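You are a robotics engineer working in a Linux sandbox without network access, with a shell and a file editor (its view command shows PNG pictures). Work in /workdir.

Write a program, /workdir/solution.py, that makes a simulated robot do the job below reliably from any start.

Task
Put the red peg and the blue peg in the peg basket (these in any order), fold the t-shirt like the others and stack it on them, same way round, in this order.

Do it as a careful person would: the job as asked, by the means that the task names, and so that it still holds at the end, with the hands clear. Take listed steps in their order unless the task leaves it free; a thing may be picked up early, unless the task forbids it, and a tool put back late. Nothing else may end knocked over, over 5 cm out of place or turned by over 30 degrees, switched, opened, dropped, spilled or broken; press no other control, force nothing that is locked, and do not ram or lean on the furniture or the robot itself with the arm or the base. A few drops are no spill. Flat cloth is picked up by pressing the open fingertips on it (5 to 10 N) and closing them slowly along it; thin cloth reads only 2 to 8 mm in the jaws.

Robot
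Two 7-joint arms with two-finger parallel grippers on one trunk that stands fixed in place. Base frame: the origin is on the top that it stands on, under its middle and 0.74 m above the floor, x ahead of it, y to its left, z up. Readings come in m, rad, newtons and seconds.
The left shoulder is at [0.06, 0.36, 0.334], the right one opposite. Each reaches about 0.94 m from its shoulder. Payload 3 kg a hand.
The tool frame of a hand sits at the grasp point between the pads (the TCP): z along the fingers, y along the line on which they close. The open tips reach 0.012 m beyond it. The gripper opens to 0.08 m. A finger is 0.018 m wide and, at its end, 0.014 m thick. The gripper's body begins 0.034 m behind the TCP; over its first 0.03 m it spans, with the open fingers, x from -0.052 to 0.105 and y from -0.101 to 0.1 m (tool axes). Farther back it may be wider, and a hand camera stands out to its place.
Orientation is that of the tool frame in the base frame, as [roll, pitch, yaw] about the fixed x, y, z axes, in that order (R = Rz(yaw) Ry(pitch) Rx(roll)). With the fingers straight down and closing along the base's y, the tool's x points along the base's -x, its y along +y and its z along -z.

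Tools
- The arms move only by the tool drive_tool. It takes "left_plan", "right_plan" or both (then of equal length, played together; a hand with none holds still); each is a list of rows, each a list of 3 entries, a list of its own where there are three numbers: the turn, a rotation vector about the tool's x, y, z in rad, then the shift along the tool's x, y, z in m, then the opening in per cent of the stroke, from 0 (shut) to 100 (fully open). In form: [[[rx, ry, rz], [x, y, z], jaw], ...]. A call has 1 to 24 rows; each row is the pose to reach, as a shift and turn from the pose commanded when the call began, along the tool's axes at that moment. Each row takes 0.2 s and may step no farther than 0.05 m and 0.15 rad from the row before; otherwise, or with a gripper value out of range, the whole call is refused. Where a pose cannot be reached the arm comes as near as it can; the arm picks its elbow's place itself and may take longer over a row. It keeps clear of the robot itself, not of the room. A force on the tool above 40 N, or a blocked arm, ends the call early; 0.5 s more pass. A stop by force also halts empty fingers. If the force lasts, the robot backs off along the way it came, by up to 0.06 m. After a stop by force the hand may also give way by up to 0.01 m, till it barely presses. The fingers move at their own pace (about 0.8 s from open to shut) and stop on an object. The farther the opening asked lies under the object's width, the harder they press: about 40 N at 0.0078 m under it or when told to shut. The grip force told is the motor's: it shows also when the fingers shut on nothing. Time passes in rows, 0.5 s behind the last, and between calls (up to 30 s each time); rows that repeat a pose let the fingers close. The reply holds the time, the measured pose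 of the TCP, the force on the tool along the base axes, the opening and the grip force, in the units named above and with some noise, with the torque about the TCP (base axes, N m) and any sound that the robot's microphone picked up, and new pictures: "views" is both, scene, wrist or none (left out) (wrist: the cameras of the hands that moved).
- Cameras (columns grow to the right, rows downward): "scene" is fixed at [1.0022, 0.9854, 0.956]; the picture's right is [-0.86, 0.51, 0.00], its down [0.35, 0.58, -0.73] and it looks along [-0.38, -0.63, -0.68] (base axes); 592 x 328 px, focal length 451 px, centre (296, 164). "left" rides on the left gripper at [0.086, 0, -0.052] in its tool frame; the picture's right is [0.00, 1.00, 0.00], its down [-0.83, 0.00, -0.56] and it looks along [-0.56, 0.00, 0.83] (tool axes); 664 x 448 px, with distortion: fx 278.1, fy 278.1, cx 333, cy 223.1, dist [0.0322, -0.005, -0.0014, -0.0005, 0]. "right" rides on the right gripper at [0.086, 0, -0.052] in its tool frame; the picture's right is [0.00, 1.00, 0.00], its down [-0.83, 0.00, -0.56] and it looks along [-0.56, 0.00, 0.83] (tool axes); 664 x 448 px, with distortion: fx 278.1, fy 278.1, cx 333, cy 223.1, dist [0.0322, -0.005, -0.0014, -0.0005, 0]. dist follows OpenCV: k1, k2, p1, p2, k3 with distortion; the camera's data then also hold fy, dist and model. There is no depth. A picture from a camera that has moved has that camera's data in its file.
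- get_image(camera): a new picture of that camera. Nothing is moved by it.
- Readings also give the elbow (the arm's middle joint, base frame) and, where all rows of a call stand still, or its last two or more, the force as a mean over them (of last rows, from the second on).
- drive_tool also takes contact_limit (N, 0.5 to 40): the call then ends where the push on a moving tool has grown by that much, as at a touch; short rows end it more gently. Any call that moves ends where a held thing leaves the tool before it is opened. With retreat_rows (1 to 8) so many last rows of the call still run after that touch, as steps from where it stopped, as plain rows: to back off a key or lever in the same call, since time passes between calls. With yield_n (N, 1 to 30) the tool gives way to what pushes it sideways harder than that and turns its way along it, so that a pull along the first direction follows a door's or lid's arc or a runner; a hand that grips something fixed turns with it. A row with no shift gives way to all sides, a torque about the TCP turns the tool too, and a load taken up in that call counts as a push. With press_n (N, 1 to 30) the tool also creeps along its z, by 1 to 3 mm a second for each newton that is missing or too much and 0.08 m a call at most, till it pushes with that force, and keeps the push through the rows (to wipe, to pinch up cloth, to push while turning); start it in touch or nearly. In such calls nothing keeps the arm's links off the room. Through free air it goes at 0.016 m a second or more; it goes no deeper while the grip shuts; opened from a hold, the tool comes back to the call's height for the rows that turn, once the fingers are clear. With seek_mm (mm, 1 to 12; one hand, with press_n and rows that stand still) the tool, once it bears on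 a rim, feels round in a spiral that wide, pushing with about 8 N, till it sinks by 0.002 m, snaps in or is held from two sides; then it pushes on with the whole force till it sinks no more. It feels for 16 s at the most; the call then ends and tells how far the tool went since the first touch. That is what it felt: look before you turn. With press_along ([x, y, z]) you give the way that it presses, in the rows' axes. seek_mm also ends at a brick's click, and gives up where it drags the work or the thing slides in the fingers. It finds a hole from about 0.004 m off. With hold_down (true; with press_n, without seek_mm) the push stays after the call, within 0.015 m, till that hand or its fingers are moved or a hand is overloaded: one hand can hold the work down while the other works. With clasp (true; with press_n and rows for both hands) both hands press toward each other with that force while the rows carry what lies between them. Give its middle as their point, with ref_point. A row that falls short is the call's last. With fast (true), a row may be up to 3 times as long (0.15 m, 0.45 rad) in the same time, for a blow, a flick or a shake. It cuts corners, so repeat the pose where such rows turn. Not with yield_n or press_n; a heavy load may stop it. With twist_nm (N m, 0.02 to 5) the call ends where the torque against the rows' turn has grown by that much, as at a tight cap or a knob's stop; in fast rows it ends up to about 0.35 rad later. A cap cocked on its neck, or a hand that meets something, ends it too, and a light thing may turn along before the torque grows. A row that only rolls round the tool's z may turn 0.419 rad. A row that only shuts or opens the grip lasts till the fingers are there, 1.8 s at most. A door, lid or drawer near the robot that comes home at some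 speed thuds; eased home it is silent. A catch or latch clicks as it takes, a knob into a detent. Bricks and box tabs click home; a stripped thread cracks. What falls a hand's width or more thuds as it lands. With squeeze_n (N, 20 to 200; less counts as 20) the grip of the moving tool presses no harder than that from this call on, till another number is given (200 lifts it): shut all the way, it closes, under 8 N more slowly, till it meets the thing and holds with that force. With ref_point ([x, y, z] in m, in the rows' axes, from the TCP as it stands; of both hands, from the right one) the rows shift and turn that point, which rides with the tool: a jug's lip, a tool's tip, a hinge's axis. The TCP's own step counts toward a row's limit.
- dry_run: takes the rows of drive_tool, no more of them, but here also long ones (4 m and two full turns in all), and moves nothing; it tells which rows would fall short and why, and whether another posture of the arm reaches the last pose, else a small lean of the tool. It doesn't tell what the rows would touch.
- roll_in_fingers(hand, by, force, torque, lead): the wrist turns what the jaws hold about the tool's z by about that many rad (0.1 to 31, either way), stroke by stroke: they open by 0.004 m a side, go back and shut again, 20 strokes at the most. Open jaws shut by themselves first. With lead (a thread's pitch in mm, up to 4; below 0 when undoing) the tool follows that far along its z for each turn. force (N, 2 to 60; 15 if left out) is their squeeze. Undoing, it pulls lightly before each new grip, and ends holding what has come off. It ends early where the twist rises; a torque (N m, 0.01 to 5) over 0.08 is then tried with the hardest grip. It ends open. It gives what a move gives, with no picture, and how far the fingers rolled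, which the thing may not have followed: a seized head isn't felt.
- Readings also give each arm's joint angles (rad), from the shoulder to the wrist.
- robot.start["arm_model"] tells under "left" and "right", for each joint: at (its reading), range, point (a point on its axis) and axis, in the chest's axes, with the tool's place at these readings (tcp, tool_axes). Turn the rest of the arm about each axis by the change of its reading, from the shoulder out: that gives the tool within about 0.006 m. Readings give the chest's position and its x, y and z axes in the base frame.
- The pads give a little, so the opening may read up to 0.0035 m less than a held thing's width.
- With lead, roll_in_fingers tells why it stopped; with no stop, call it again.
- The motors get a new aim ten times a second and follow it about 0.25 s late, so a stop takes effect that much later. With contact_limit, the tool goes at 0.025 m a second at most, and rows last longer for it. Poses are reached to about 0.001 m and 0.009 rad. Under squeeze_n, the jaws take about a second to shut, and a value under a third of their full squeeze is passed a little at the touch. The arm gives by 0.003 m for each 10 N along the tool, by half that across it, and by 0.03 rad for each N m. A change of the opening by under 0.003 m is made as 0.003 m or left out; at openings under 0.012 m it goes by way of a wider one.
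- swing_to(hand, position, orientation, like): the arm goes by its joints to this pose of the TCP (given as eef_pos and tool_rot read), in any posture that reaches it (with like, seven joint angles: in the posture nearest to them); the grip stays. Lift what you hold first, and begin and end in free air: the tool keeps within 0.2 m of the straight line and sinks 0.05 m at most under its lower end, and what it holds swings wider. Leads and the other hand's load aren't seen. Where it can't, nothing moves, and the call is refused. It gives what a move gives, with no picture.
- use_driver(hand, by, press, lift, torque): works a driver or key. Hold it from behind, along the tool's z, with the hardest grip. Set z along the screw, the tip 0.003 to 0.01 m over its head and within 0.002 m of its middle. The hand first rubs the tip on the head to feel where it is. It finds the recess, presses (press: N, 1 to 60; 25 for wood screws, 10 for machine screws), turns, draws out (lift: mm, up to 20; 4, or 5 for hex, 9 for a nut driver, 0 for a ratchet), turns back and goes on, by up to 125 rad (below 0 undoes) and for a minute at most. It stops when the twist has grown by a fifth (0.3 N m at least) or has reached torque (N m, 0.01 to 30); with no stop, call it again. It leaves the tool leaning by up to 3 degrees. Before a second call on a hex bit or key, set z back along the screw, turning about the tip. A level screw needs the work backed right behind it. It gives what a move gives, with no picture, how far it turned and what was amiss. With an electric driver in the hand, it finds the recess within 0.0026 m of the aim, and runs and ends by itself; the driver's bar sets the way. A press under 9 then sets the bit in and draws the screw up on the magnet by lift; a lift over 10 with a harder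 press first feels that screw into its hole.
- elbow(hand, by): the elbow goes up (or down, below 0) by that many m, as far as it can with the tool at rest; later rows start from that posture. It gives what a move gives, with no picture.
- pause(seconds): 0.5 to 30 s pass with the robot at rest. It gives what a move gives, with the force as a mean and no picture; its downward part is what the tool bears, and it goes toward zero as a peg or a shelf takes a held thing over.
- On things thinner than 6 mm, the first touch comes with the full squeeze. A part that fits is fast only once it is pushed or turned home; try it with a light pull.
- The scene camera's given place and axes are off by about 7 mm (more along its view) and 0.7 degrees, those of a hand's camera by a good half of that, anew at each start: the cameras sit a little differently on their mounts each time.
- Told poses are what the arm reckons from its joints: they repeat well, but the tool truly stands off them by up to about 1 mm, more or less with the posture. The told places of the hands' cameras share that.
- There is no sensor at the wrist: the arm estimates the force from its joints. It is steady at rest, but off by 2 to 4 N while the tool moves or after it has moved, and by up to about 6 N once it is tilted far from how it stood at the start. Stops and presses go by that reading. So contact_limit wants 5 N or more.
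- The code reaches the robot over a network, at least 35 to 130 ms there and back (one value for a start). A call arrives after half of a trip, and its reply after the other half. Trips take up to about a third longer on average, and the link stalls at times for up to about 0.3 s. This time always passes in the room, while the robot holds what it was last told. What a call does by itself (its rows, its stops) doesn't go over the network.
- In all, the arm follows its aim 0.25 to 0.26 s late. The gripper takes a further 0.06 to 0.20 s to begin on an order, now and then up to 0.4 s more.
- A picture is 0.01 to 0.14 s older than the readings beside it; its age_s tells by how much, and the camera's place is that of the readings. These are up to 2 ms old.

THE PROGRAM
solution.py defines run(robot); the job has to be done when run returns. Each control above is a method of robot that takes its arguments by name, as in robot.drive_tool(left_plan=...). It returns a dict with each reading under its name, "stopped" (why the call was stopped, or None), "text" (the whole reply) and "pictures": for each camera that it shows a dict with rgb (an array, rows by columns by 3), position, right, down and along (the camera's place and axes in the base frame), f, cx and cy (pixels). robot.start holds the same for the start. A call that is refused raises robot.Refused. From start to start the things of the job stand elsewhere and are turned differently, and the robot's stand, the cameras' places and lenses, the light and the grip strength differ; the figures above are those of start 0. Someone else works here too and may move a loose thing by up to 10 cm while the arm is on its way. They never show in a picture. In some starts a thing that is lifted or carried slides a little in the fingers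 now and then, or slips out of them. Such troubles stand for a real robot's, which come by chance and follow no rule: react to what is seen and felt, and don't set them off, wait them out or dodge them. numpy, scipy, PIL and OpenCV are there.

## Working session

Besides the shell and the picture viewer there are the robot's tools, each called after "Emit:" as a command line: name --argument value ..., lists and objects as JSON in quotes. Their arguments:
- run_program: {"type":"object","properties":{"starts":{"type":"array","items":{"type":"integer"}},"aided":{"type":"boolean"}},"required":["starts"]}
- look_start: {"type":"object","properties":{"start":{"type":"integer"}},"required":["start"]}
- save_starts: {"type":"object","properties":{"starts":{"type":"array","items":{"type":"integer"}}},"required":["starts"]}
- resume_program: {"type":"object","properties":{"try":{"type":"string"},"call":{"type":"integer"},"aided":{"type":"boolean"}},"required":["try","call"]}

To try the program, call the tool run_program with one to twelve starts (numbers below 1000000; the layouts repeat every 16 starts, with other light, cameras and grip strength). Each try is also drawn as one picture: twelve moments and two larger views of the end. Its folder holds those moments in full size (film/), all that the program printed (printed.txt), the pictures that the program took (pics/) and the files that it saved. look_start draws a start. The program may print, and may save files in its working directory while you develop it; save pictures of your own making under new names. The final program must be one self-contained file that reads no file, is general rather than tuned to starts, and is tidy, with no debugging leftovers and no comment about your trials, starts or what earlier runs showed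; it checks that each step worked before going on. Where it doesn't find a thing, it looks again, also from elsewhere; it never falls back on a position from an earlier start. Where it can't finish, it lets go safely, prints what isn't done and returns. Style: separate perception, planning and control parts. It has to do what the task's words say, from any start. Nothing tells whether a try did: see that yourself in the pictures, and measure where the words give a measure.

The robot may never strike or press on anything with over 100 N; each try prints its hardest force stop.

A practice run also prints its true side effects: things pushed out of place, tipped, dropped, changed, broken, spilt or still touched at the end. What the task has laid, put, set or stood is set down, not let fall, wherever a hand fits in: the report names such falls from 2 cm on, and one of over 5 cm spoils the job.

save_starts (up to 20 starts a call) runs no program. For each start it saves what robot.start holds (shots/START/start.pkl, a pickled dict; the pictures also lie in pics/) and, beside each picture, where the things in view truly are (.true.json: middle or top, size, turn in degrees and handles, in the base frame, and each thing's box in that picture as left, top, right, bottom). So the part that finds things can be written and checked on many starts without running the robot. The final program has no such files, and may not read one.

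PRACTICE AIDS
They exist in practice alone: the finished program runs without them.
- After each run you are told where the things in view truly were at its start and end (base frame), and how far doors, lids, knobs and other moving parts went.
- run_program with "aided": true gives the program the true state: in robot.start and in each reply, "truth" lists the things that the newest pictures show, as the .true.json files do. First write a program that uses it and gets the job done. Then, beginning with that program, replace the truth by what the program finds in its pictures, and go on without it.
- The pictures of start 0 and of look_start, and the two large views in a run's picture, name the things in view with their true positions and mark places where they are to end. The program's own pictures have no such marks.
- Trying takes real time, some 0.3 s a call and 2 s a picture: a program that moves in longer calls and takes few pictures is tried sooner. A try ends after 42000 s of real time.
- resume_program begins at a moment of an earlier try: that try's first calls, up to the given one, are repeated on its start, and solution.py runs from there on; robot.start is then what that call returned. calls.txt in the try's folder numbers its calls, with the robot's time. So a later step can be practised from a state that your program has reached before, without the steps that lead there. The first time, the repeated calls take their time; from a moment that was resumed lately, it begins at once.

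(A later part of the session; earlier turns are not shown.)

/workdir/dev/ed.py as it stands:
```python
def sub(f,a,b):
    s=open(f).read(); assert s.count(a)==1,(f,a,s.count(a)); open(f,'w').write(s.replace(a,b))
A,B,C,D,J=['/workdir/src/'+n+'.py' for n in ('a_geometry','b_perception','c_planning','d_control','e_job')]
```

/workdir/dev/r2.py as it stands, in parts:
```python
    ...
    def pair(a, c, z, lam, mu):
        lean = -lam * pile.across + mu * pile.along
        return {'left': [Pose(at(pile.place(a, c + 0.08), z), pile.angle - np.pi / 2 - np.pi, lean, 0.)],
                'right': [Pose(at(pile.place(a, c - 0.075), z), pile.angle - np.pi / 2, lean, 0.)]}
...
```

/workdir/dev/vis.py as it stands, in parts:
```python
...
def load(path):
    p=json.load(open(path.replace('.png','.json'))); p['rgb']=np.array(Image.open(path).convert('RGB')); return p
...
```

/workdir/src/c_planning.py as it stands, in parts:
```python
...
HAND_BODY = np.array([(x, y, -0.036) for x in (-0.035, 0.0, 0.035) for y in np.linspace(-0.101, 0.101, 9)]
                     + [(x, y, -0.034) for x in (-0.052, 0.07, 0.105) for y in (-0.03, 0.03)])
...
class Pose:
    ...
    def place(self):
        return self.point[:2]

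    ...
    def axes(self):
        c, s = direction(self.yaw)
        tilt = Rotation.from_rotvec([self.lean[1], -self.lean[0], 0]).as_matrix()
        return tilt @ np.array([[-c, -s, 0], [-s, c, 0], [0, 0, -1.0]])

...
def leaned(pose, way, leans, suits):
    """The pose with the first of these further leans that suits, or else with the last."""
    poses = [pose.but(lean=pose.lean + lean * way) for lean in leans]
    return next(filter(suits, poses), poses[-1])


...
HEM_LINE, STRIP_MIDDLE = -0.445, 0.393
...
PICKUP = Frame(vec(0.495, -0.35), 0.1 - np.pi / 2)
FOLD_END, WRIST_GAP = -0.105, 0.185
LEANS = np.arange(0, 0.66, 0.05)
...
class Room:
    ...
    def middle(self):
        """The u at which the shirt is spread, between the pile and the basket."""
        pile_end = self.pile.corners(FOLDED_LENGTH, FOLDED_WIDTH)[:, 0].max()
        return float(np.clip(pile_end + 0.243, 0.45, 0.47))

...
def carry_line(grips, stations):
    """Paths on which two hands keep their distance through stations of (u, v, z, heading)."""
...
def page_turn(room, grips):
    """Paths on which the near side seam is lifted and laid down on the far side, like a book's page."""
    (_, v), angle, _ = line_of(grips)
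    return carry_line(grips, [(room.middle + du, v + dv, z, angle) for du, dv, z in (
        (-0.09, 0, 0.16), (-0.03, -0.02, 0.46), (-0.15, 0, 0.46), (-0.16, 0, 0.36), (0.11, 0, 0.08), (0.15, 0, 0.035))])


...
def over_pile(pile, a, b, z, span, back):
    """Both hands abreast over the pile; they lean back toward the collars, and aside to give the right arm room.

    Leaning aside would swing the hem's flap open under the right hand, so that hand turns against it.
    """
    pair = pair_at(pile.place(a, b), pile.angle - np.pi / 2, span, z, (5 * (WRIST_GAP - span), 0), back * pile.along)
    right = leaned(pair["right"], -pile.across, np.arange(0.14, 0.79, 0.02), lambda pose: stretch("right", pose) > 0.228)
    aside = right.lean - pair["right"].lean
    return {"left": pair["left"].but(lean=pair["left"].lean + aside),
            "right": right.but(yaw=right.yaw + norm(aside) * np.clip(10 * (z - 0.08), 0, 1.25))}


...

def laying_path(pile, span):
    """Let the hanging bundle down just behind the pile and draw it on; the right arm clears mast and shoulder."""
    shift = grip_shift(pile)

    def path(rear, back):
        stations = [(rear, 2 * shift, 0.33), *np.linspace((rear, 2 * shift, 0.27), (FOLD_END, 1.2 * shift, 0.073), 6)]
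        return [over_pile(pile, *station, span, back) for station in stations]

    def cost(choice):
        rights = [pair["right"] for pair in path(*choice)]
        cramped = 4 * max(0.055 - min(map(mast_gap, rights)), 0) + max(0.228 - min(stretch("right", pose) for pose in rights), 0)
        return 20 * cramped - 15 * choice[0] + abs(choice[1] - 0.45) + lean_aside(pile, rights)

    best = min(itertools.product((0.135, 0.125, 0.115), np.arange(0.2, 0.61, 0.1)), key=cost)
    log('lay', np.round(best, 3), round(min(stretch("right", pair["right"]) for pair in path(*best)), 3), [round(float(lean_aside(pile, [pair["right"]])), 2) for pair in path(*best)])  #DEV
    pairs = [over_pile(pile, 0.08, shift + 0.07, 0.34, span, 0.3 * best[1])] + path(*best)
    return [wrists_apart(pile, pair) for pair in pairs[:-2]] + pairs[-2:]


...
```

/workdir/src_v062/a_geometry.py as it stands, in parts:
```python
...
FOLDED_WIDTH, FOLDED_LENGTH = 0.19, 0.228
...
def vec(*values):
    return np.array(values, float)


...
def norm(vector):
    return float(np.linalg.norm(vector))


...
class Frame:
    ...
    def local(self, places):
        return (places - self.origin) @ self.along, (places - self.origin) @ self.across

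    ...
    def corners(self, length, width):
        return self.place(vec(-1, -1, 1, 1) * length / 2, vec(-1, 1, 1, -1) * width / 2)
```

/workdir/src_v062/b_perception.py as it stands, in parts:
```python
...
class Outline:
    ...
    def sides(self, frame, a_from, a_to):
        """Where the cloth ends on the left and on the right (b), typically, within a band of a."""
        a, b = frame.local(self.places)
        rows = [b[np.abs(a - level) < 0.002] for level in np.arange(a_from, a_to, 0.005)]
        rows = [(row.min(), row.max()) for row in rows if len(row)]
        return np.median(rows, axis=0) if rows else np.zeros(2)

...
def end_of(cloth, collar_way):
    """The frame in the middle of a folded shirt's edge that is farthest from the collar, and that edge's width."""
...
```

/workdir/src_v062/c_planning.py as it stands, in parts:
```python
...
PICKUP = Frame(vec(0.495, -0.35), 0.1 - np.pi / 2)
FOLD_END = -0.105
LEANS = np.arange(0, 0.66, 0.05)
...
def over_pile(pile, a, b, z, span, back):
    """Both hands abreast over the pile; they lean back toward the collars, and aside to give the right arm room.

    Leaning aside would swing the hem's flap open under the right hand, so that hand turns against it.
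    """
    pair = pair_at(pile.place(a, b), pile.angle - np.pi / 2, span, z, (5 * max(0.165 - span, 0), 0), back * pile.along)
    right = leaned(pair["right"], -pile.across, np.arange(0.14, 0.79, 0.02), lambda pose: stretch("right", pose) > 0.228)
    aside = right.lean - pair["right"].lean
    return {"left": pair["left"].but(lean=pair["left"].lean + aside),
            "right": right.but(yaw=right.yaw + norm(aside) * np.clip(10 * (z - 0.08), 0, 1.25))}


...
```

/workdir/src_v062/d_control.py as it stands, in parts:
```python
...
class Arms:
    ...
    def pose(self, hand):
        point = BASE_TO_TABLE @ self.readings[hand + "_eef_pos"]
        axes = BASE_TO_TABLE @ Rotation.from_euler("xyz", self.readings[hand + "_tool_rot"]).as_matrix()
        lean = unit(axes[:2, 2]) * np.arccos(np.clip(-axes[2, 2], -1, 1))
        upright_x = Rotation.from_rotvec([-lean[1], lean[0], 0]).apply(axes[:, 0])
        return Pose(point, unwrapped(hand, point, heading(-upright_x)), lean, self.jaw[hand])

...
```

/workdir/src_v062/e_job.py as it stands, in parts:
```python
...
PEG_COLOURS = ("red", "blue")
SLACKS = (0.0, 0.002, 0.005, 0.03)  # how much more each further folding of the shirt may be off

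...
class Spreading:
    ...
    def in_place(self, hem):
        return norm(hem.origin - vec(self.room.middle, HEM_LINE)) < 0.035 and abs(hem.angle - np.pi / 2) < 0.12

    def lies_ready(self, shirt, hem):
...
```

```bash
cd /workdir && cat src/d_control.py; cat dev/r9.py dev/r8.py dev/log.py
```

```text
# ======================================================================================
# Control
# ======================================================================================

class Setback(Exception):
    """A step did not work out; the things have to be looked at anew."""


class Crowded(Setback):
    """A move ended early because one arm had to make way for the other."""


class Arms:
    """The robot's two hands, driven in the table frame."""

    def __init__(self, robot):
        self.robot = robot
        self.readings = dict(robot.start)
        self.jaw = {hand: min(OPEN, self.opening(hand)) for hand in HANDS}
        self.mount = np.zeros(6)

    def call(self, control, **arguments):
        try:
            reply = getattr(self.robot, control)(**arguments)
        except self.robot.Refused as refusal:
            raise Setback(f"{control} was refused: {refusal}")
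        self.readings.update(reply)
        return reply

    def opening(self, hand):
        return self.readings[hand + "_opening"]

    def push(self, hand):
        """The upward force on the hand."""
        return self.readings[hand + "_ft_force"][2]

    def holds(self, hand):
        return self.jaw[hand] == 0 and 0.0012 < self.opening(hand) < 0.035

    def pose(self, hand):
        point = BASE_TO_TABLE @ self.readings[hand + "_eef_pos"]
        axes = BASE_TO_TABLE @ Rotation.from_euler("xyz", self.readings[hand + "_tool_rot"]).as_matrix()
        lean = unit(axes[:2, 2]) * np.arccos(np.clip(-axes[2, 2], -1, 1))
        upright_x = Rotation.from_rotvec([-lean[1], lean[0], 0]).apply(axes[:, 0])
        return Pose(point, unwrapped(hand, point, heading(-upright_x)), lean, self.jaw[hand])

    def play(self, rows, **options):
        """Drive the hands through equally long lists of poses, one pose a row."""
        total = len(next(iter(rows.values())))
        size = int(np.ceil(total / np.ceil(total / 24)))
        for first in range(0, total, size):
            plans = {}
            for hand, poses in rows.items():
                origin = poses[first - 1] if first else self.pose(hand)
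                back = origin.axes().T
                plans[hand + "_plan"] = [[Rotation.from_matrix(back @ pose.axes()).as_rotvec().tolist(),
                                          (back @ (pose.point - origin.point)).tolist(),
                                          float(np.clip(100 * pose.jaw / OPEN, 0, 100))]
                                         for pose in poses[first:first + size]]
                self.jaw[hand] = poses[first:first + size][-1].jaw
            reply = self.call("drive_tool", **plans, **options)
            short = max(norm(self.pose(hand).point - poses[first:first + size][-1].point) for hand, poses in rows.items())
            if reply["stopped"] or short > 0.025:
                crowded = "other arm" in (reply["stopped"] or reply["text"])
                raise (Crowded if crowded else Setback)(reply["stopped"] or "a hand fell short of its goal")

    def move(self, paths, step=0.046, tries=3, **options):
        """Drive the hands together in straight lines through their lists of poses."""
        here = {hand: self.pose(hand) for hand in paths}
        rows = {hand: [] for hand in paths}
        for leg in range(max(map(len, paths.values()))):
            there = {hand: path[min(leg, len(path) - 1)] for hand, path in paths.items()}
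            count = int(np.ceil(max(max(norm(there[hand].point - here[hand].point) / step,
                                        np.hypot(there[hand].yaw - here[hand].yaw,
                                                 norm(there[hand].lean - here[hand].lean)) / 0.13)
                                    for hand in paths) + 1e-6))
            for hand in paths:
                rows[hand] += [here[hand].toward(there[hand], (k + 1) / count) for k in range(count)]
            here = there
        try:
            self.play(rows, **options)
        except Crowded:
            if tries == 1:
                raise
            gaps = sum(np.array([self.pose(hand).gap_to(pose) for pose in poses]) for hand, poses in rows.items())
            self.move({hand: poses[np.argmin(gaps):] for hand, poses in rows.items()}, step, tries - 1, **options)

    def grip(self, hands, jaw, **options):
        self.play({hand: [self.pose(hand).but(jaw=jaw)] for hand in hands}, **options)

    def pinch(self, grips, hover=0.14):
        """Press the open fingertips on the cloth and close them; fails if a hand comes up empty."""
        if not grips or not all(grips.values()):
            raise Setback("the cloth is out of reach")
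        self.move({hand: [self.pose(hand).above(hover), grip.at_height(hover), grip.shifted((0, 0), 0.03)]
                   for hand, grip in grips.items()})
        unloaded = {hand: self.push(hand) for hand in grips}
        for margin in (0.012, 0.007, 0.003, 0.0):
            sinking = {hand: [grip.shifted((0, 0), margin)] for hand, grip in grips.items()
                       if self.push(hand) - unloaded[hand] < 6}
            if sinking:
                with contextlib.suppress(Setback):
                    self.move(sinking, step=0.007)
        for _ in range(2):
            try:
                self.grip(grips, 0.0)
                break
            except Setback:
                continue
        self.check_hold(grips)

    def sweep_off(self, ways):
        """Open the fingers a little and move them on, so that the edge they held falls forward."""
        self.grip(ways, 0.018)
        self.move({hand: [self.pose(hand).shifted(way, 0.002)] for hand, way in ways.items()}, step=0.015)

    def check_hold(self, hands):
        for hand in hands:
            if not self.holds(hand):
                raise Setback(f"the {hand} hand holds nothing")

    def carry(self, paths, **options):
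        self.move(paths, **options)
        self.check_hold(paths)

    def twist(self, hand):
        """How far the arm has turned its elbow or its wrist out of the upright plane."""
        joints = self.readings[hand + "_joint angles"]
        return max(abs(joints[2]), abs(joints[4]))

    def raise_elbow(self, hand):
        for _ in range(3):
            if abs(self.readings[hand + "_joint angles"][2]) > 0.3:
                with contextlib.suppress(Setback):
                    self.call("elbow", hand=hand, by=0.2)

    def go_home(self, twist=0.38):
        """Both hands rise and go to their resting poses, the right one first, and the elbows go up."""
        left, right = self.pose("left").above(0.14), self.pose("right").above(0.14)
        onward = [roomy("left", left), SURVEY] if self.twist("left") < 0.7 else [left.above(0.2)]
        try:
            self.move({"left": [left] + onward, "right": [right, RIGHT_REST]})
        except Setback:
            for hand in ("right", "left", "right"):
                with contextlib.suppress(Setback):
                    self.move({hand: [roomy(hand, self.pose(hand).above(0.2)), HOMES[hand][0]]})
        for hand in HANDS:
            if self.twist(hand) > twist or norm(self.pose(hand).point - HOMES[hand][0].point) > 0.03:
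                self.swing_home(hand)

    def swing_home(self, hand):
        pose, upright = HOMES[hand]
        self.call("swing_to", hand=hand, position=(BASE_TO_TABLE.T @ pose.point).tolist(), like=upright,
                  orientation=Rotation.from_matrix(BASE_TO_TABLE.T @ pose.axes()).as_euler("xyz").tolist())
        if self.jaw[hand] != pose.jaw:
            self.grip([hand], pose.jaw)

    def touch_down(self, hand, pose):
        """Go slowly to a pose; tells whether the hand got there without meeting anything."""
        try:
            self.move({hand: [pose]}, step=0.01, contact_limit=10)
        except Setback:
            return False
        return True

    def slide(self, paths, force):
        """Press open fingertips on folded cloth where the paths begin, and take it along under them."""
        self.move({hand: [path[0].shifted((0, 0), dz) for dz in (0.12, 0.03)] for hand, path in paths.items()})
        for hand, path in paths.items():
            self.touch_down(hand, path[0])
        self.move({hand: [pose.at_height(self.pose(hand).point[2]) for pose in path[1:]] for hand, path in paths.items()},
                  step=0.01, press_n=force)
        self.move({hand: [self.pose(hand).shifted((0, 0), 0.06)] for hand in paths})

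    def picture(self):
        """A new picture of the left hand's camera."""
        return remounted(self.call("get_image", camera="left")["pictures"]["left"], self.mount)

    def scene_picture(self):
        return self.call("get_image", camera="scene")["pictures"]["scene"]

    def look_from(self, pose):
        with contextlib.suppress(Crowded):
            self.move({"left": [self.pose("left").above(0.16), pose]}, tries=1)
        return self.picture()


def qs(arms): return '/'.join(','.join(f"{q:.1f}" for q in arms.readings[h + '_joint angles'][:3]) for h in HANDS)
PILES = [(.0882,-.246,90.0),(.0817,-.2479,101.2),(.0928,-.2494,86.8),(.079,-.263,84.3),(.102,-.254,73.3),(.0556,-.2506,68.2),(.0354,-.257,63.4),(.09,-.285,92),
         (-.011,-.244,90),(.014,-.258,105),(.1,-.245,99),(.058,-.272,91),(.0846,-.2472,99.5),(.111,-.272,84)]
def run(robot):
    global WRIST_GAP
    arms = Arms(robot); odd = int(arms.readings['left_eef_pos'][0] * 1e4 == 0) ; arms.go_home()
    odd = int(find_basket(arms.picture())[0] > 0.808)
    for u, v, deg in PILES[odd::2]:
        pile = Frame(vec(u, v), np.radians(deg)); frame = Frame(vec(.47, -.245), -1.36)
        grips = fold_grips(pile, frame, 0.18); notes = []
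        for k, WRIST_GAP in enumerate((0.195, 0.18)):
            lift, *legs = way_to_pile(pile, grips, frame.along)
            try:
                if k == 0:
                    arms.move(paths_through(legs[0][-1:])); arms.raise_elbow('left')
                    arms.move(paths_through(legs[1] + legs[2]))
                else:
                    arms.move(paths_through((legs[2] + legs[3])[::-1]))
                t = arms.readings['time_s']
                arms.move(paths_through(legs[3] + legs[3][-1:]), step=0.027)
                low = min((p.point + HAND_BODY @ p.axes().T)[:, 2].min() for p in legs[3][-1].values())
                notes.append(f"{WRIST_GAP} {arms.readings['time_s'] - t:.1f}s {qs(arms)} low {low:.3f}" + ' SHORT' * ('short' in arms.readings['text']))
            except Setback as s:
                notes.append(f'{WRIST_GAP} FAIL {qs(arms)} ' + ' '.join(l[55:] for l in arms.readings['text'].split('\n') if 'short' in l)); break
        print(u, v, deg, ' | '.join(notes))
        arms.go_home()
def qs(arms): return '/'.join(','.join(f"{q:.1f}" for q in arms.readings[h + '_joint angles']) for h in HANDS)
CASES = ((.0882,-.246,90.0,.4736,-.2457,-1.367,.18),(.0817,-.2479,101.2,.4664,-.2427,-1.315,.189),(.0846,-.2472,99.5,.456,-.243,-1.244,.18))
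def run(robot):
    arms = Arms(robot); arms.go_home()
    for u, v, deg, fu, fv, fa, w in CASES:
        pile = Frame(vec(u, v), np.radians(deg)); frame = Frame(vec(fu, fv), fa)
        grips = fold_grips(pile, frame, w)
        lift, *legs = way_to_pile(pile, grips, frame.along)
        print(u, v, deg)
        try:
            arms.move({h: [grips[h].at_height(0.14), grips[h].at_height(0.07)] for h in HANDS})
            arms.move(paths_through(lift), step=0.027); arms.raise_elbow('left')
            for leg in legs:
                arms.move(paths_through(leg + leg[-1:]), step=0.027)
            print('  ok', qs(arms))
            arms.move({h: [arms.pose(h).shifted(-0.015 * pile.along, 0.05)] for h in HANDS})
        except Setback as s:
            print('  FAIL', type(s).__name__, s, qs(arms), [(arms.pose(h).point - leg[-1][h].point).round(3) for h in HANDS])
            print('\n'.join(l for l in arms.readings['text'].split('\n') if '_' not in l.split(':')[0]))
        arms.go_home()


# ---- dev logging
_call = Arms.call
_count = [0]
def _logged(self, control, **arguments):
    reply = _call(self, control, **arguments); _count[0] += 1
    with open('log.txt', 'a') as f:
        f.write(f"{_count[0]} {control} t={self.readings['time_s']:.1f} " + ' '.join(
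            f"{h[0]}:{np.round(self.pose(h).point, 3).tolist()} y{self.pose(h).yaw:.2f} o{self.opening(h) * 1e3:.1f} F{np.round(self.readings[h + '_ft_force']).astype(int).tolist()} q{np.round(self.readings[h + '_joint angles'], 1).tolist()}" for h in HANDS).replace(', ', ',')
            + (' SCENE' if arguments.get('camera') == 'scene' else '') + (f" STOP {reply['stopped']}" if reply.get('stopped') else '')
            + ''.join(' | ' + l[:200] for l in reply['text'].split('\n') if 'short' in l or 'sound' in l.lower() or 'heard' in l) + '\n')
    return reply
Arms.call = _logged
def log(*a):
    with open('log.txt', 'a') as f: f.write(f'# {_count[0]} ' + ' '.join(str(x) for x in a) + '\n')
def tee(arms, tag=''):
    if 'truth' not in arms.robot.start: return
    r = arms.robot.get_image(camera='scene')
    t = [t for t in r.get('truth', []) if 'shirt' in t['name'] and 'own_corners' in t]
    if not t: print(tag, 'unseen'); return
    t = t[0]
    l, rr = arms.pose('left').point, arms.pose('right').point
    mid = (l + rr) / 2; x = unit((l - rr)[:2]); y = perp(x)
    f = lambda p: (lambda q: [round(float(v), 3) for v in (q[:2] @ x, q[:2] @ y, q[2] + mid[2])])(BASE_TO_TABLE @ p - mid)
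    print(tag, 'z', round(mid[2], 3), 'hem', f(t['own_corners'][0]), f(t['own_corners'][1]), 'neck', f(t['neck']))
    return bool(t['neck'][2] > 0.6 * mid[2])
```

```bash
cd /workdir && cat src/b_perception.py; cat dev/lib.py
```

```text
# ======================================================================================
# Perception
# ======================================================================================

PILE_AREA = (-0.25, 0.45, -0.54, 0.04)


class TopView:
    """A camera picture resampled onto a level plane at a given height."""

    def __init__(self, picture, height, box=(-0.2, 1.06, -0.56, 0.22), cell=0.002):
        self.picture, self.height, self.cell = picture, height, cell
        self.corner = vec(box[0], box[2])
        self.places = np.dstack(np.meshgrid(np.arange(box[0], box[1], cell), np.arange(box[2], box[3], cell)))
        self.eye = BASE_TO_TABLE @ picture["position"]
        rgb, self.seen = self._resample(self.places)
        self.red, self.green, self.blue = np.log(cv2.GaussianBlur(rgb, (0, 0), 0.8) + 4).transpose(2, 0, 1)
        wood_yellow, wood_red = self._wood_colour()
        self.yellowness = self.green - self.blue - wood_yellow
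        self.redness = self.red - self.green - wood_red

    def _resample(self, places):
        pic = self.picture
        rays = np.dstack([places, np.full(places.shape[:2], self.height)]) - self.eye
        x, y, z = (rays @ (BASE_TO_TABLE @ pic[axis]) for axis in ("right", "down", "along"))
        x, y = x / np.maximum(z, 1e-3), y / np.maximum(z, 1e-3)
        k1, k2, p1, p2, k3 = pic["dist"] if pic.get("dist") is not None else np.zeros(5)
        r2 = np.minimum(x * x + y * y, 4.0)
        gain = 1 + r2 * (k1 + r2 * (k2 + r2 * k3))
        col = pic["cx"] + pic["f"] * (x * gain + 2 * p1 * x * y + p2 * (r2 + 2 * x * x))
        row = pic["cy"] + pic.get("fy", pic["f"]) * (y * gain + p1 * (r2 + 2 * y * y) + 2 * p2 * x * y)
        rows, cols = pic["rgb"].shape[:2]
        seen = (z > 0.01) & (col > 1) & (col < cols - 2) & (row > 1) & (row < rows - 2)
        col, row = (np.where(seen, c, -9).astype(np.float32) for c in (col, row))
        return cv2.remap(pic["rgb"].astype(np.float32), col, row, cv2.INTER_LINEAR), seen

    def _wood_colour(self):
        """Colour ratios of the bare table in this picture, which carry the camera's colour cast."""
        table = np.dstack(np.meshgrid(np.arange(0.05, 1.0, 0.01), np.arange(FRONT_EDGE + 0.02, 0.12, 0.01)))
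        rgb, seen = self._resample(table)
        red, green, blue = np.log(rgb[seen] + 4).T
        warm = (green - blue > 0.15) & (red - green > 0.08)
        if warm.sum() < 20:
            return 0.4, 0.25
        wood = warm & (green - blue < np.percentile((green - blue)[warm], 15) + 0.2)
        return np.median((green - blue)[wood]), np.median((red - green)[wood])

    def cells(self, places):
        return np.round((np.asarray(places) - self.corner) / self.cell).astype(np.int32)

    def sample(self, mask, places):
        col, row = np.moveaxis(self.cells(places), -1, 0)
        inside = (col >= 0) & (col < mask.shape[1]) & (row >= 0) & (row < mask.shape[0])
        return mask[np.where(inside, row, 0), np.where(inside, col, 0)] & inside

    def silhouette(self, footprint, top):
        """The cells that an upright body with this footprint covers in the picture."""
        layers = [self.eye[:2] + (footprint - self.eye[:2]) * (self.eye[2] - self.height) / (self.eye[2] - z)
                  for z in (0.0, top)]
        return self.hull(np.vstack(layers))

    def hull(self, places):
        return cv2.fillConvexPoly(np.zeros(self.seen.shape, np.uint8), cv2.convexHull(self.cells(places)), 1) > 0

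    def blobs(self, mask, least_area):
        labels, count = ndimage.label(mask)
        areas = np.bincount(labels.ravel(), minlength=count + 1)[1:] * self.cell ** 2
        return [labels == i + 1 for i in np.argsort(-areas) if areas[i] >= least_area]

    def disc(self, radius):
        return cv2.getStructuringElement(cv2.MORPH_ELLIPSE, (2 * int(round(radius / self.cell)) + 1,) * 2)

    def opened(self, mask, radius):
        return cv2.morphologyEx(mask.astype(np.uint8), cv2.MORPH_OPEN, self.disc(radius)) > 0

    def closed(self, mask, radius):
        return cv2.morphologyEx(mask.astype(np.uint8), cv2.MORPH_CLOSE, self.disc(radius)) > 0

    def cloth(self):
        return self.opened(self.seen & (self.yellowness > 0.46) & (self.redness < 0.3), 0.004)

    def bundles(self):
        """The outlines of what may be folded shirts, the largest first."""
        return [Outline(self, self.hull(self.places[blob])) for blob in self.blobs(self.closed(self.cloth(), 0.014), 0.025)]


@dataclass
class Peg:
    place: np.ndarray
    axis: float


def peg_patches(picture, colour, least_area):
    view = TopView(picture, PEG_MIDDLE, box=(0.3, 1.06, -0.52, 0.2), cell=0.0012)
    if colour == "red":
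        mask = (view.redness > 0.42) & (view.yellowness < 0.25)
    else:
        mask = (view.redness < -0.4) & (view.yellowness < -0.55)
    return [view.places[blob] for blob in view.blobs(view.closed(mask & view.seen, 0.005), least_area)]


def peg_lies_in(picture, colour, basket):
    patches = peg_patches(picture, colour, 1e-4)
    return bool(patches) and norm(patches[0].mean(0) - basket) < BASKET_RADIUS - 0.015


def find_peg(picture, colour):
    for places in peg_patches(picture, colour, 2.5e-4):
        axis = np.linalg.eigh(np.cov(places.T))[1][:, 1]
        frame = Frame(places.mean(0), heading(axis))
        a, b = frame.local(places)
        if 0.045 < np.ptp(a) < 0.1 and np.ptp(b) < 0.045:
            return Peg(frame.place((a.min() + a.max()) / 2, 0.0), frame.angle)
    return None


def find_basket(picture, least_score=0.5):
    """The centre of the basket's rim: the place round which edges form a circle of its size."""
    view = TopView(picture, BASKET_RIM, box=(0.5, 1.06, -0.5, 0.14), cell=0.0015)
    edges = 0
    for channel in (view.green, view.yellowness):
        smooth = cv2.GaussianBlur(channel.astype(np.float32), (0, 0), 1.0)
        slope = np.gradient(smooth, axis=1) + 1j * np.gradient(smooth, axis=0)
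        edges = edges + slope ** 2
    edges = edges / (np.abs(edges) + 0.012 ** 2) * ndimage.binary_erosion(view.seen, iterations=5)
    steps = np.arange(-45, 46) * view.cell
    offsets = steps[None, :] + 1j * steps[:, None]
    ring = np.exp(-0.5 * ((np.abs(offsets) - (BASKET_RADIUS - 0.004)) / 0.003) ** 2)
    score = signal.fftconvolve(edges, ring * np.exp(-2j * np.angle(offsets)) / ring.sum(), mode="same").real
    best = np.unravel_index(np.argmax(score), score.shape)
    if score[best] < least_score:
        return None
    weights = np.maximum(score - 0.8 * score[best], 0) * (np.linalg.norm(view.places - view.places[best], axis=2) < 0.01)
    return np.tensordot(weights, view.places, 2) / weights.sum()


def camera_axes(picture):
    return np.column_stack([picture[axis] for axis in ("right", "down", "along")])


def remounted(picture, mount):
    """The picture with its camera shifted by mount[:3] and turned by mount[3:], in the camera's axes."""
    axes = camera_axes(picture)
    right, down, along = (axes @ Rotation.from_rotvec(mount[3:]).as_matrix()).T
    return dict(picture, position=picture["position"] + axes @ mount[:3], right=right, down=down, along=along)


def fit_mount(sightings):
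    """How a camera sits on its mount, from lists of (picture, point seen), one list for each landmark."""
    def moved(picture, point, mount):
        true = remounted(picture, mount)
        ray = camera_axes(true) @ camera_axes(picture).T @ (BASE_TO_TABLE.T @ point - picture["position"])
        return (true["position"] + ray * (point[2] - true["position"][2]) / ray[2])[:2]

    def errors(scaled):
        mount = scaled * spread
        places = [np.array([moved(*sighting, mount) for sighting in landmark]) for landmark in sightings if landmark]
        scatter = np.concatenate([(group - np.median(group, axis=0)).ravel() for group in places] + [[]]) / 0.001
        return np.concatenate([scaled, np.sign(scatter) * np.sqrt(9 * np.log1p(scatter ** 2 / 9))])

    spread = np.repeat([0.003, 0.006], 3)
    return optimize.least_squares(errors, np.zeros(6)).x * spread


class Outline:
    """A piece of cloth as it lies, seen from above."""

    def __init__(self, view, piece):
        self.view = view
        self.mask = ndimage.binary_fill_holes(piece)
        cloth = piece & view.cloth()
        self.places = view.places[self.mask]
        self.area = len(self.places) * view.cell ** 2
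        self.centre = self.places.mean(0)
        contour = max(cv2.findContours(self.mask.astype(np.uint8), cv2.RETR_EXTERNAL, cv2.CHAIN_APPROX_NONE)[0], key=len)
        self.border = ndimage.gaussian_filter1d(view.corner + contour[:, 0] * view.cell, 1.5, axis=0, mode="wrap")
        dark = self.mask & (view.yellowness < 0.25) & (view.green < np.median(view.green[cloth]) - 0.45)
        prints = view.blobs(view.opened(dark, 0.006), 0.0012)
        self.print_place = view.places[prints[0]].mean(0) if prints else None

    def covers(self, places):
        return self.view.sample(self.mask, places)

    def near(self, place, radius):
        return self.places[np.linalg.norm(self.places - place, axis=1) < radius]

    def thickest_place(self):
        depth = ndimage.distance_transform_edt(self.mask)
        return self.view.places[np.unravel_index(np.argmax(depth), depth.shape)]

    def farthest(self, way):
        return self.border[np.argmax(self.border @ way)]

    def tip_pairs(self):
        """Pairs of the outline's outermost corners, those that lie farthest apart first."""
        hull = cv2.convexHull(self.border.astype(np.float32))
        tips = cv2.approxPolyDP(hull, 0.008, True)[:, 0].astype(float)
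        return sorted(itertools.combinations(tips, 2), key=lambda pair: -norm(pair[0] - pair[1]))

    def length(self):
        return norm(np.subtract(*self.tip_pairs()[0]))

    def inward(self, place, radius=0.035):
        """The way into the cloth from a point on its border."""
        return unit(self.near(place, radius).mean(0) - place)

    def sides(self, frame, a_from, a_to):
        """Where the cloth ends on the left and on the right (b), typically, within a band of a."""
        a, b = frame.local(self.places)
        rows = [b[np.abs(a - level) < 0.002] for level in np.arange(a_from, a_to, 0.005)]
        rows = [(row.min(), row.max()) for row in rows if len(row)]
        return np.median(rows, axis=0) if rows else np.zeros(2)

    def extent(self, frame, b_from, b_to):
        """Where the cloth begins and ends (a), typically, within a band of b."""
        return self.sides(Frame(frame.origin, frame.angle + np.pi / 2), -b_to, -b_from)

    def box(self, collar_way):
        """The smallest rectangle round the cloth, its a axis toward collar_way: frame, length, width."""
        centre, _, degrees = cv2.minAreaRect(self.border.astype(np.float32))
        angle = max(np.radians(degrees + 90 * np.arange(4)), key=lambda x: direction(x) @ collar_way)
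        frame = Frame(vec(*centre), wrap(angle))
        a, b = frame.local(self.border)
        return frame, np.ptp(a), np.ptp(b)


def end_of(cloth, collar_way):
    """The frame in the middle of a folded shirt's edge that is farthest from the collar, and that edge's width."""
    frame = cloth.box(collar_way)[0]
    levels, bands = np.arange(0.03, 0.19, 0.01), np.arange(-0.05, 0.051, 0.01)
    for _ in range(3):
        edge = cloth.extent(frame, -0.05, 0.05)[0]
        sides = np.array([cloth.sides(frame, edge + a - 0.004, edge + a + 0.004) for a in levels])
        ends = [cloth.extent(frame, b - 0.004, b + 0.004)[0] for b in bands]
        veer = stats.theilslopes(sides.mean(1), levels).slope - stats.theilslopes(ends, bands).slope
        frame = Frame(frame.place(edge, np.median(sides[:5].mean(1))), frame.angle - veer / 2)
    return frame, float(np.median(np.ptp(sides[:5], axis=1)))


def find_pile(picture):
    """The frame of the folded shirts: their middle, with a toward the collars."""
    for pile in TopView(picture, PILE_TOP - 0.004, PILE_AREA).bundles():
        if pile.print_place is not None:
            frame, length, width = pile.box(pile.centre - pile.print_place)
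            if abs(length - FOLDED_LENGTH) < 0.035 and abs(width - FOLDED_WIDTH - 0.015) < 0.035:
                return Frame(frame.place(0.0, frame.local(pile.print_place)[1]), frame.angle)
    return None


def find_shirt(picture, pile, basket, height=0.004):
    """The loose shirt: the yellow cloth that is neither the pile nor the basket."""
    view = TopView(picture, height)
    rim = basket + (BASKET_RADIUS + 0.01) * direction(np.linspace(0, 2 * np.pi, 24)).T
    others = view.silhouette(rim, BASKET_RIM)
    others |= view.silhouette(pile.corners(FOLDED_LENGTH + 0.04, FOLDED_WIDTH + 0.045), PILE_TOP)
    cloth = view.opened(view.cloth() & ~others, 0.004)
    pieces = view.blobs(view.closed(cloth, 0.012), 0.008)
    return Outline(view, pieces[0]) if pieces else None


def find_hem(shirt, in_front=False):
    """The frame of the hem, if the outline has a straight edge of its length with square corners.

    Of two such edges the one that faces the front is taken. A hem that is known to lie along the
    front, or that of a widely opened shirt, may be less neat.
    """
    a, b = np.meshgrid(np.arange(-0.042, 0.15, 0.006), np.arange(-0.219, 0.22, 0.006))
    model = (a > 0) & (np.abs(b) < HEM_WIDTH / 2)
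    soft = cv2.GaussianBlur(shirt.mask.astype(np.float32), (0, 0), 2)

    def misfit(guess):
        col, row = np.moveaxis((Frame(guess[:2], guess[2]).place(a, b) - shirt.view.corner) / shirt.view.cell, -1, 0)
        seen = cv2.remap(soft, col.astype(np.float32), row.astype(np.float32), cv2.INTER_LINEAR)
        return np.abs(seen - model).sum() / model.sum()

    def cost(guess):
        return misfit(guess) + 0.04 * abs(wrap(guess[2] - np.pi / 2))

    corners = cv2.approxPolyDP(shirt.border.astype(np.float32), 0.012, True)[:, 0].astype(float)
    guesses = [vec(*(p + q) / 2, heading(perp(q - p))) for p in corners for q in corners
               if 0.25 < norm(q - p) < 0.4 and (abs(heading(q - p)) < 0.6 or not in_front)]
    fits = [optimize.minimize(misfit, guess, method="Nelder-Mead",
                              options=dict(initial_simplex=guess + np.vstack([np.zeros(3), np.diag([0.01, 0.01, 0.06])]),
                                           xatol=5e-4, fatol=1e-3))
            for guess in sorted(guesses, key=cost)[:3]]
    least_area, most_misfit = (0.07, 0.2) if in_front else (0.085, 0.15 if shirt.area > 0.11 else 0.125)
    best = min((fit.x for fit in fits if fit.fun < most_misfit and shirt.area > least_area), key=cost, default=None)
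    log('misfit', [round(fit.fun, 3) for fit in fits], 'area', round(shirt.area, 3), 'length', round(shirt.length(), 3), shirt.print_place)  #DEV
    return None if best is None else Frame(best[:2], wrap(best[2]))


def follow_hem(shirt, hem):
    """The frame of the hem after the shirt has been slid sideways, from the far side seam."""
    levels = np.arange(0.03, 0.23, 0.01)
    slope, seam = np.polyfit(levels, [shirt.sides(hem, a - 0.004, a + 0.004)[1] for a in levels], 1)
    return Frame(hem.place(0.0, seam - HEM_WIDTH / 2), hem.angle - slope)


def faces_up(shirt, hem):
    """Whether the chest print shows where the hem says it would."""
    if shirt.print_place is None:
        return False
    a, b = hem.local(shirt.print_place)
    return 0.2 < a < 0.35 and abs(b) < 0.06


def unevenness(shirt, hem):
    """By how much the body of the shirt falls short, at worst, of lying fully open."""
    widths = [np.ptp(shirt.sides(hem, a, a + 0.05)) for a in (0.02, 0.1, 0.18)]
    bands = ((-0.13, -0.09, 0.432), (-0.07, -0.04, 0.455), (0.04, 0.07, 0.455), (0.09, 0.13, 0.432))
    sleeves = np.abs(shirt.sides(hem, 0.31, 0.36))
    return max(HEM_WIDTH - 0.005 - min(widths), (0.205 - sleeves.min()) / 2,
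               *(top - shirt.extent(hem, b0, b1)[1] for b0, b1, top in bands))


def flap_corners(shirt, held):
    """The corner that hung lowest between two held points, and the held end that is farther from it."""
    ends = [shirt.farthest(way) for way in (unit(held[0] - held[1]), unit(held[1] - held[0]))]
    tip = shirt.farthest(vec(0, -1))
    return tip, max(ends, key=lambda end: norm(end - tip))


def side_edges(shirt, hem, side):
    """How far the far (+1) or near (-1) edge is from the middle at the hem, at the waist and at the sleeves."""
    return np.array([side * shirt.sides(hem, *band)[(side + 1) // 2] for band in ((0.02, 0.07), (0.17, 0.25), (0.31, 0.38))])


def side_point(shirt, hem, side, part):
    """The point of the far (+1) or near (-1) edge at the shoulder, at the cuff, or just above the hem's corner."""
    a, b = hem.local(shirt.border)
    if part == "shoulder":
        return shirt.border[np.argmax(np.where(a > 0.36, side * b, -1))]
    if part == "cuff":
        return shirt.border[np.argmax(np.where((a > 0.26) & (a < 0.4), side * b - 6 * (a - 0.325) ** 2, -1))]
    corner = a[np.argmax(side * b - 1.5 * a)]
    return hem.place(corner + 0.022, shirt.sides(hem, corner + 0.01, corner + 0.033)[(side + 1) // 2])


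def loose_parts(shirt, hem, side):
    """The parts of the far (+1) or near (-1) side that are not folded in yet."""
    corner, waist, sleeve = side_edges(shirt, hem, side)
    shoulder = side * hem.local(side_point(shirt, hem, side, "shoulder"))[1]
    log('edges', np.round([corner, waist, sleeve, shoulder], 3).tolist())  #DEV
    loose = [part for part, edge in (("cuff", sleeve), ("corner", corner)) if edge > 0.125]
    return loose or ["shoulder"] * bool(shoulder > max(waist, FOLDED_WIDTH / 2) + 0.016)


def chest_offset(picture, hem, drawn=0.0):
    """How far the chest of the folded strip lies to the side of the hem's axis; nan if it does not show."""
    view = TopView(picture, 0.008)
    a, b = hem.local(view.places)
    band = (np.abs(a + drawn - 0.365) < 0.04) & (np.abs(b) < 0.16)
    cloth = band & (view.yellowness > 0.65 * np.median(view.yellowness[band & (np.abs(b) < 0.06)]))
    pieces = [b[view.hull(view.places[piece])] for piece in view.blobs(view.opened(cloth, 0.008), 0.009)]
    return next((piece.mean() for piece in pieces if abs(np.ptp(piece) - FOLDED_WIDTH) < 0.045), np.nan)


def misfolding(bundle, collar_way):
    """By how much a folded shirt's outline differs from the size of the others."""
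    frame, width = end_of(bundle, collar_way)
    a, b = frame.local(bundle.border)
    log('size', round(np.ptp(a), 3), round(np.ptp(b), 3), round(width, 3), round(frame.angle - heading(collar_way), 2))  #DEV
    return max(abs(np.ptp(a) - FOLDED_LENGTH), np.ptp(b) - FOLDED_WIDTH, FOLDED_WIDTH - width)


def find_stack(picture):
    """The outline of the pile with the new shirt face up on it."""
    bundles = TopView(picture, PILE_TOP + 0.012, PILE_AREA).bundles()
    return next((stack for stack in bundles if stack.print_place is not None), None)


def misplacement(stack, pile):
    """By how much the top shirt is off the pile's middle or reaches over its edges."""
    a, b = pile.local(stack.border)
    offset = vec(*pile.local(stack.print_place)) - vec(FOLDED_LENGTH / 2 - PRINT_FROM_COLLAR, 0)
    log('stacked', offset.round(3), np.round([-a.min() - FOLDED_LENGTH / 2, a.max() - FOLDED_LENGTH / 2, -b.min() - FOLDED_WIDTH / 2, b.max() - FOLDED_WIDTH / 2], 3))  #DEV
    return max(np.abs(a).max() - FOLDED_LENGTH / 2, np.abs(b).max() - FOLDED_WIDTH / 2, *np.abs(offset))


import sys,glob,os,time; sys.path.insert(0,'/workdir/dev')
import vis; from vis import load,sheet,topuv,json
from PIL import Image
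def log(*a): pass
exec(''.join(open(f).read() for f in sorted(glob.glob('/workdir/src/[abc]_*.py'))))
def lefts(run): return [x for x in sorted(glob.glob(f'/workdir/runs/{run}/pics/*left.png')) if not os.path.basename(x).startswith('000_')]
def truth(s):
    T={}
    for f in glob.glob(f'/workdir/shots/{s%16}/pics/*.true.json'):
        for t in json.load(open(f))['things']:
            if 'centre' in t and (t['name'] not in T or t['centre'][2]>T[t['name']]['centre'][2]): T[t['name']]=dict(t,uv=(BASE_TO_TABLE@t['centre'])[:2])
    return T
class Canvas:
    def __init__(s,pic,box=(0.1,0.86,-0.52,0.18),res=0.002,z=0.004):
        s.box,s.res=box,res; s.im=topuv(pic,*box,res=res,z=z,grid=False)
    def px(s,p): p=np.asarray(p); return np.stack([(p[...,0]-s.box[0])/s.res,(s.box[3]-p[...,1])/s.res],-1).round().astype(np.int32)
    def line(s,pts,c=(0,255,255),closed=False): cv2.polylines(s.im,[s.px(np.array(pts))],closed,c,1)
    def dot(s,p,c=(255,0,0)): cv2.circle(s.im,tuple(int(x) for x in s.px(p)),3,c,-1)
    def text(s,t,row=0): cv2.putText(s.im,t,(3,14+14*row),0,0.45,(255,255,255),1)
import re
def runpic(run,n):
    d=glob.glob('/workdir/runs/%s*'%run)[0]
    calls=[int(l.split()[0]) for l in open(d+'/log.txt') if 'get_image' in l and l[0]!='#' and 'SCENE' not in l]
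    fs=[f for f in sorted(glob.glob(d+'/pics/*left.png')) if not os.path.basename(f).startswith('000_')]
    return load(fs[len(fs)-len(calls)+calls.index(n)])
def runroom(run):
    L=open(glob.glob('/workdir/runs/%s*'%run)[0]+'/log.txt').read()
    m=np.array(eval(re.search(r'mount (\[.*?\])',L).group(1))); array=np.array
    return m, eval(re.search(r'(Room\(.*\))',L).group(1))
def nlefts(run): return sorted(lefts(run),key=lambda f:int(os.path.basename(f).split('_')[0]))
def finalrun(run):
    """mount and {call: file} of a run without a log"""
    fs=nlefts(run); P=[load(f) for f in fs[:5]]; pictures=[P[0]]+P[2:5]
    baskets = [(picture, find_basket(picture)) for picture in pictures]
    sightings = [[(picture, at(place, BASKET_RIM)) for picture, place in baskets if place is not None]]
    for colour in ('red','blue'):
        pegs = [(picture, find_peg(picture, colour)) for picture in pictures]
        sightings.append([(picture, at(peg.place, PEG_MIDDLE)) for picture, peg in pegs if peg])
    m=fit_mount(sightings)
    allf=sorted([f for f in glob.glob(f'/workdir/runs/{run}/pics/*.png') if not os.path.basename(f).startswith('000_')],key=lambda f:int(os.path.basename(f).split('_')[0]))
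    calls=[int(l.split()[0]) for l in open(f'/workdir/runs/{run}/calls.txt') if 'get_image' in l]
    assert len(calls)==len(allf),(len(calls),len(allf))
    return m,Room(find_pile(remounted(P[1],m)),find_basket(remounted(P[4],m))),dict(zip(calls,allf))
```

```bash
cd /workdir && cat > /tmp/e1.py <<'EOF'
exec(open('dev/ed.py').read())
# 1 wrist gap
sub(C,"FOLD_END, WRIST_GAP = -0.105, 0.185","FOLD_END = -0.105")
sub(C,"(5 * (WRIST_GAP - span), 0)","(5 * max(0.165 - span, 0), 0)")
sub(C,'''def laying_path(pile, span):''','''def splayed(pile, pair):
    """Low over the pile the left hand leans away from the right one, as far as the table lets it."""
    def clears_table(pose):
        return (pose.point + HAND_BODY @ pose.axes().T)[:, 2].min() > 0.012

    return dict(pair, left=leaned(pair["left"], -pile.across, (0.13, 0.09, 0.05, 0.0), clears_table))


def laying_path(pile, span):''')
sub(C,"for pair in pairs[:-2]] + pairs[-2:]","for pair in pairs[:-2]] + [splayed(pile, pair) for pair in pairs[-2:]]")
# 2 spread farther from the pile
sub(C,'''        pile_end = self.pile.corners(FOLDED_LENGTH, FOLDED_WIDTH)[:, 0].max()
        return float(np.clip(pile_end + 0.243, 0.45, 0.47))''','''        by_hem, by_cuff = self.pile.corners(FOLDED_LENGTH, FOLDED_WIDTH)[1:3, 0] + vec(0.243, 0.275)
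        return float(np.clip(min(max(by_hem, by_cuff), self.basket[0] - 0.29), 0.45, 0.495))''')
sub(C,'''    return carry_line(grips, [(room.middle + du, v + dv, z, angle) for du, dv, z in (''','''    return carry_line(grips, [(min(room.middle, 0.47) + du, v + dv, z, angle) for du, dv, z in (''')
sub(J,'''        return norm(hem.origin - vec(self.room.middle, HEM_LINE)) < 0.035 and abs(hem.angle - np.pi / 2) < 0.12
''','''        square = abs(hem.angle - np.pi / 2) < 0.12 and hem.place(0.32, 0.0)[0] > self.room.middle - 0.022
        return square and norm(hem.origin - vec(self.room.middle, HEM_LINE)) < 0.035
''')
# 3 bulge
sub(B,'''    """By how much a folded shirt's outline differs from the size of the others."""
    frame, width = end_of(bundle, collar_way)
    a, b = frame.local(bundle.border)
''','''    """By how much a folded shirt's outline differs from the size and the straight sides of the others."""
    frame, width = end_of(bundle, collar_way)
    a, b = frame.local(bundle.border)
    bulge = np.abs(vec(b.min(), b.max()) - bundle.sides(frame, 0.02, 0.2)).max()
''')
sub(B,"round(width, 3), round(frame.angle","round(width, 3), 'bulge', round(bulge, 3), round(frame.angle")
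sub(B,"np.ptp(b) - FOLDED_WIDTH, FOLDED_WIDTH - width)","np.ptp(b) - FOLDED_WIDTH, FOLDED_WIDTH - width, bulge + 0.01)")
# 4
sub(J,"SLACKS = (0.0, 0.002, 0.005, 0.03)","SLACKS = (0.0, 0.0, 0.0, 0.002, 0.005, 0.03)")
EOF
python3 /tmp/e1.py && cat > /tmp/m.py <<'EOF'
exec(open('/workdir/dev/lib.py').read())
import pickle
R=pickle.load(open('/workdir/dev/finalruns.pkl','rb'))
print(type(R), list(R)[:3])
for k,v in sorted(R.items(), key=lambda kv:int(kv[0].split('start')[1])%16):
    room=v[1]
    pe=room.pile.corners(FOLDED_LENGTH, FOLDED_WIDTH)[:,0]
    print(k,int(k.split('start')[1])%16, pe.round(3), room.basket.round(3), 'old',round(float(np.clip(pe.max()+.243,.45,.47)),3),'new',round(room.middle,3))
EOF
python3 /tmp/m.py
```

```text
<class 'dict'> ['062_start1600', '063_start640000', '062_start1601']Traceback (most recent call last):
  File "/tmp/m.py", line 7, in <module>
    pe=room.pile.corners(FOLDED_LENGTH, FOLDED_WIDTH)[:,0]
       ^^^^^^^^^
AttributeError: 'numpy.ndarray' object has no attribute 'pile'
```

```bash
cd /workdir && python3 -c "
import pickle
R=pickle.load(open('/workdir/dev/finalruns.pkl','rb'))
v=R['062_start1600']; print([x if not isinstance(x,dict) else 'dict' for x in v])"
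```

```text
[array([ 0.00317759, -0.00290427, -0.00056909, -0.00724488,  0.00623539,
       -0.00568183]), array([ 0.10944422, -0.27355553]), np.float64(1.4464408186419737), array([ 0.81237089, -0.18903139]), 'dict']
```

```bash
cd /workdir && sed -i 's/room=v\[1\]/room=Room(Frame(v[1],v[2]),v[3])/' /tmp/m.py && python3 /tmp/m.py
```

```text
<class 'dict'> ['062_start1600', '063_start640000', '062_start1601']
062_start1600 0 [0.001 0.19  0.218 0.029] [ 0.812 -0.189] old 0.461 new 0.493
063_start640000 0 [0.003 0.191 0.219 0.031] [ 0.814 -0.187] old 0.462 new 0.494
062_start1601 1 [ 0.035  0.219  0.165 -0.02 ] [ 0.765 -0.18 ] old 0.462 new 0.462
063_start640002 2 [-0.006  0.184  0.184 -0.006] [ 0.813 -0.203] old 0.45 new 0.459
063_start52002 2 [-0.008  0.182  0.182 -0.008] [ 0.815 -0.203] old 0.45 new 0.457
062_start1603 3 [-0.101  0.069  0.17  -0.   ] [ 0.75  -0.189] old 0.45 new 0.45
062_start1604 4 [-0.04  0.15  0.15 -0.04] [ 0.791 -0.214] old 0.45 new 0.45
062_start1605 5 [-0.021  0.169  0.185 -0.004] [ 0.751 -0.207] old 0.45 new 0.46
063_start640005 5 [-0.021  0.168  0.184 -0.006] [ 0.75  -0.207] old 0.45 new 0.459
063_start640006 6 [ 0.009  0.197  0.159 -0.028] [ 0.799 -0.179] old 0.45 new 0.45
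062_start1606 6 [ 0.01   0.197  0.16  -0.028] [ 0.798 -0.18 ] old 0.45 new 0.45
062_start1607 7 [-0.076  0.101  0.185  0.009] [ 0.753 -0.209] old 0.45 new 0.46
063_start52008 8 [ 0.001  0.191  0.182 -0.008] [ 0.758 -0.195] old 0.45 new 0.457
063_start640008 8 [ 0.     0.19   0.181 -0.009] [ 0.757 -0.195] old 0.45 new 0.456
062_start1609 9 [ 0.019  0.208  0.182 -0.006] [ 0.797 -0.185] old 0.451 new 0.457
062_start1610 10 [-0.107  0.083  0.083 -0.107] [ 0.802 -0.199] old 0.45 new 0.45
062_start1611 11 [-0.014  0.162  0.247  0.071] [ 0.764 -0.16 ] old 0.47 new 0.474
063_start52012 12 [-0.027  0.163  0.183 -0.006] [ 0.816 -0.181] old 0.45 new 0.458
063_start640012 12 [-0.028  0.161  0.186 -0.003] [ 0.816 -0.18 ] old 0.45 new 0.461
063_start640013 13 [-0.02   0.163  0.227  0.045] [ 0.798 -0.211] old 0.47 new 0.495
062_start1613 13 [-0.021  0.163  0.223  0.039] [ 0.798 -0.212] old 0.466 new 0.495
063_start52014 14 [ 0.035  0.219  0.164 -0.02 ] [ 0.789 -0.2  ] old 0.462 new 0.462
063_start640014 14 [ 0.035  0.22   0.164 -0.02 ] [ 0.789 -0.2  ] old 0.463 new 0.463
062_start1615 15 [-0.051  0.134  0.078 -0.106] [ 0.798 -0.166] old 0.45 new 0.45
```

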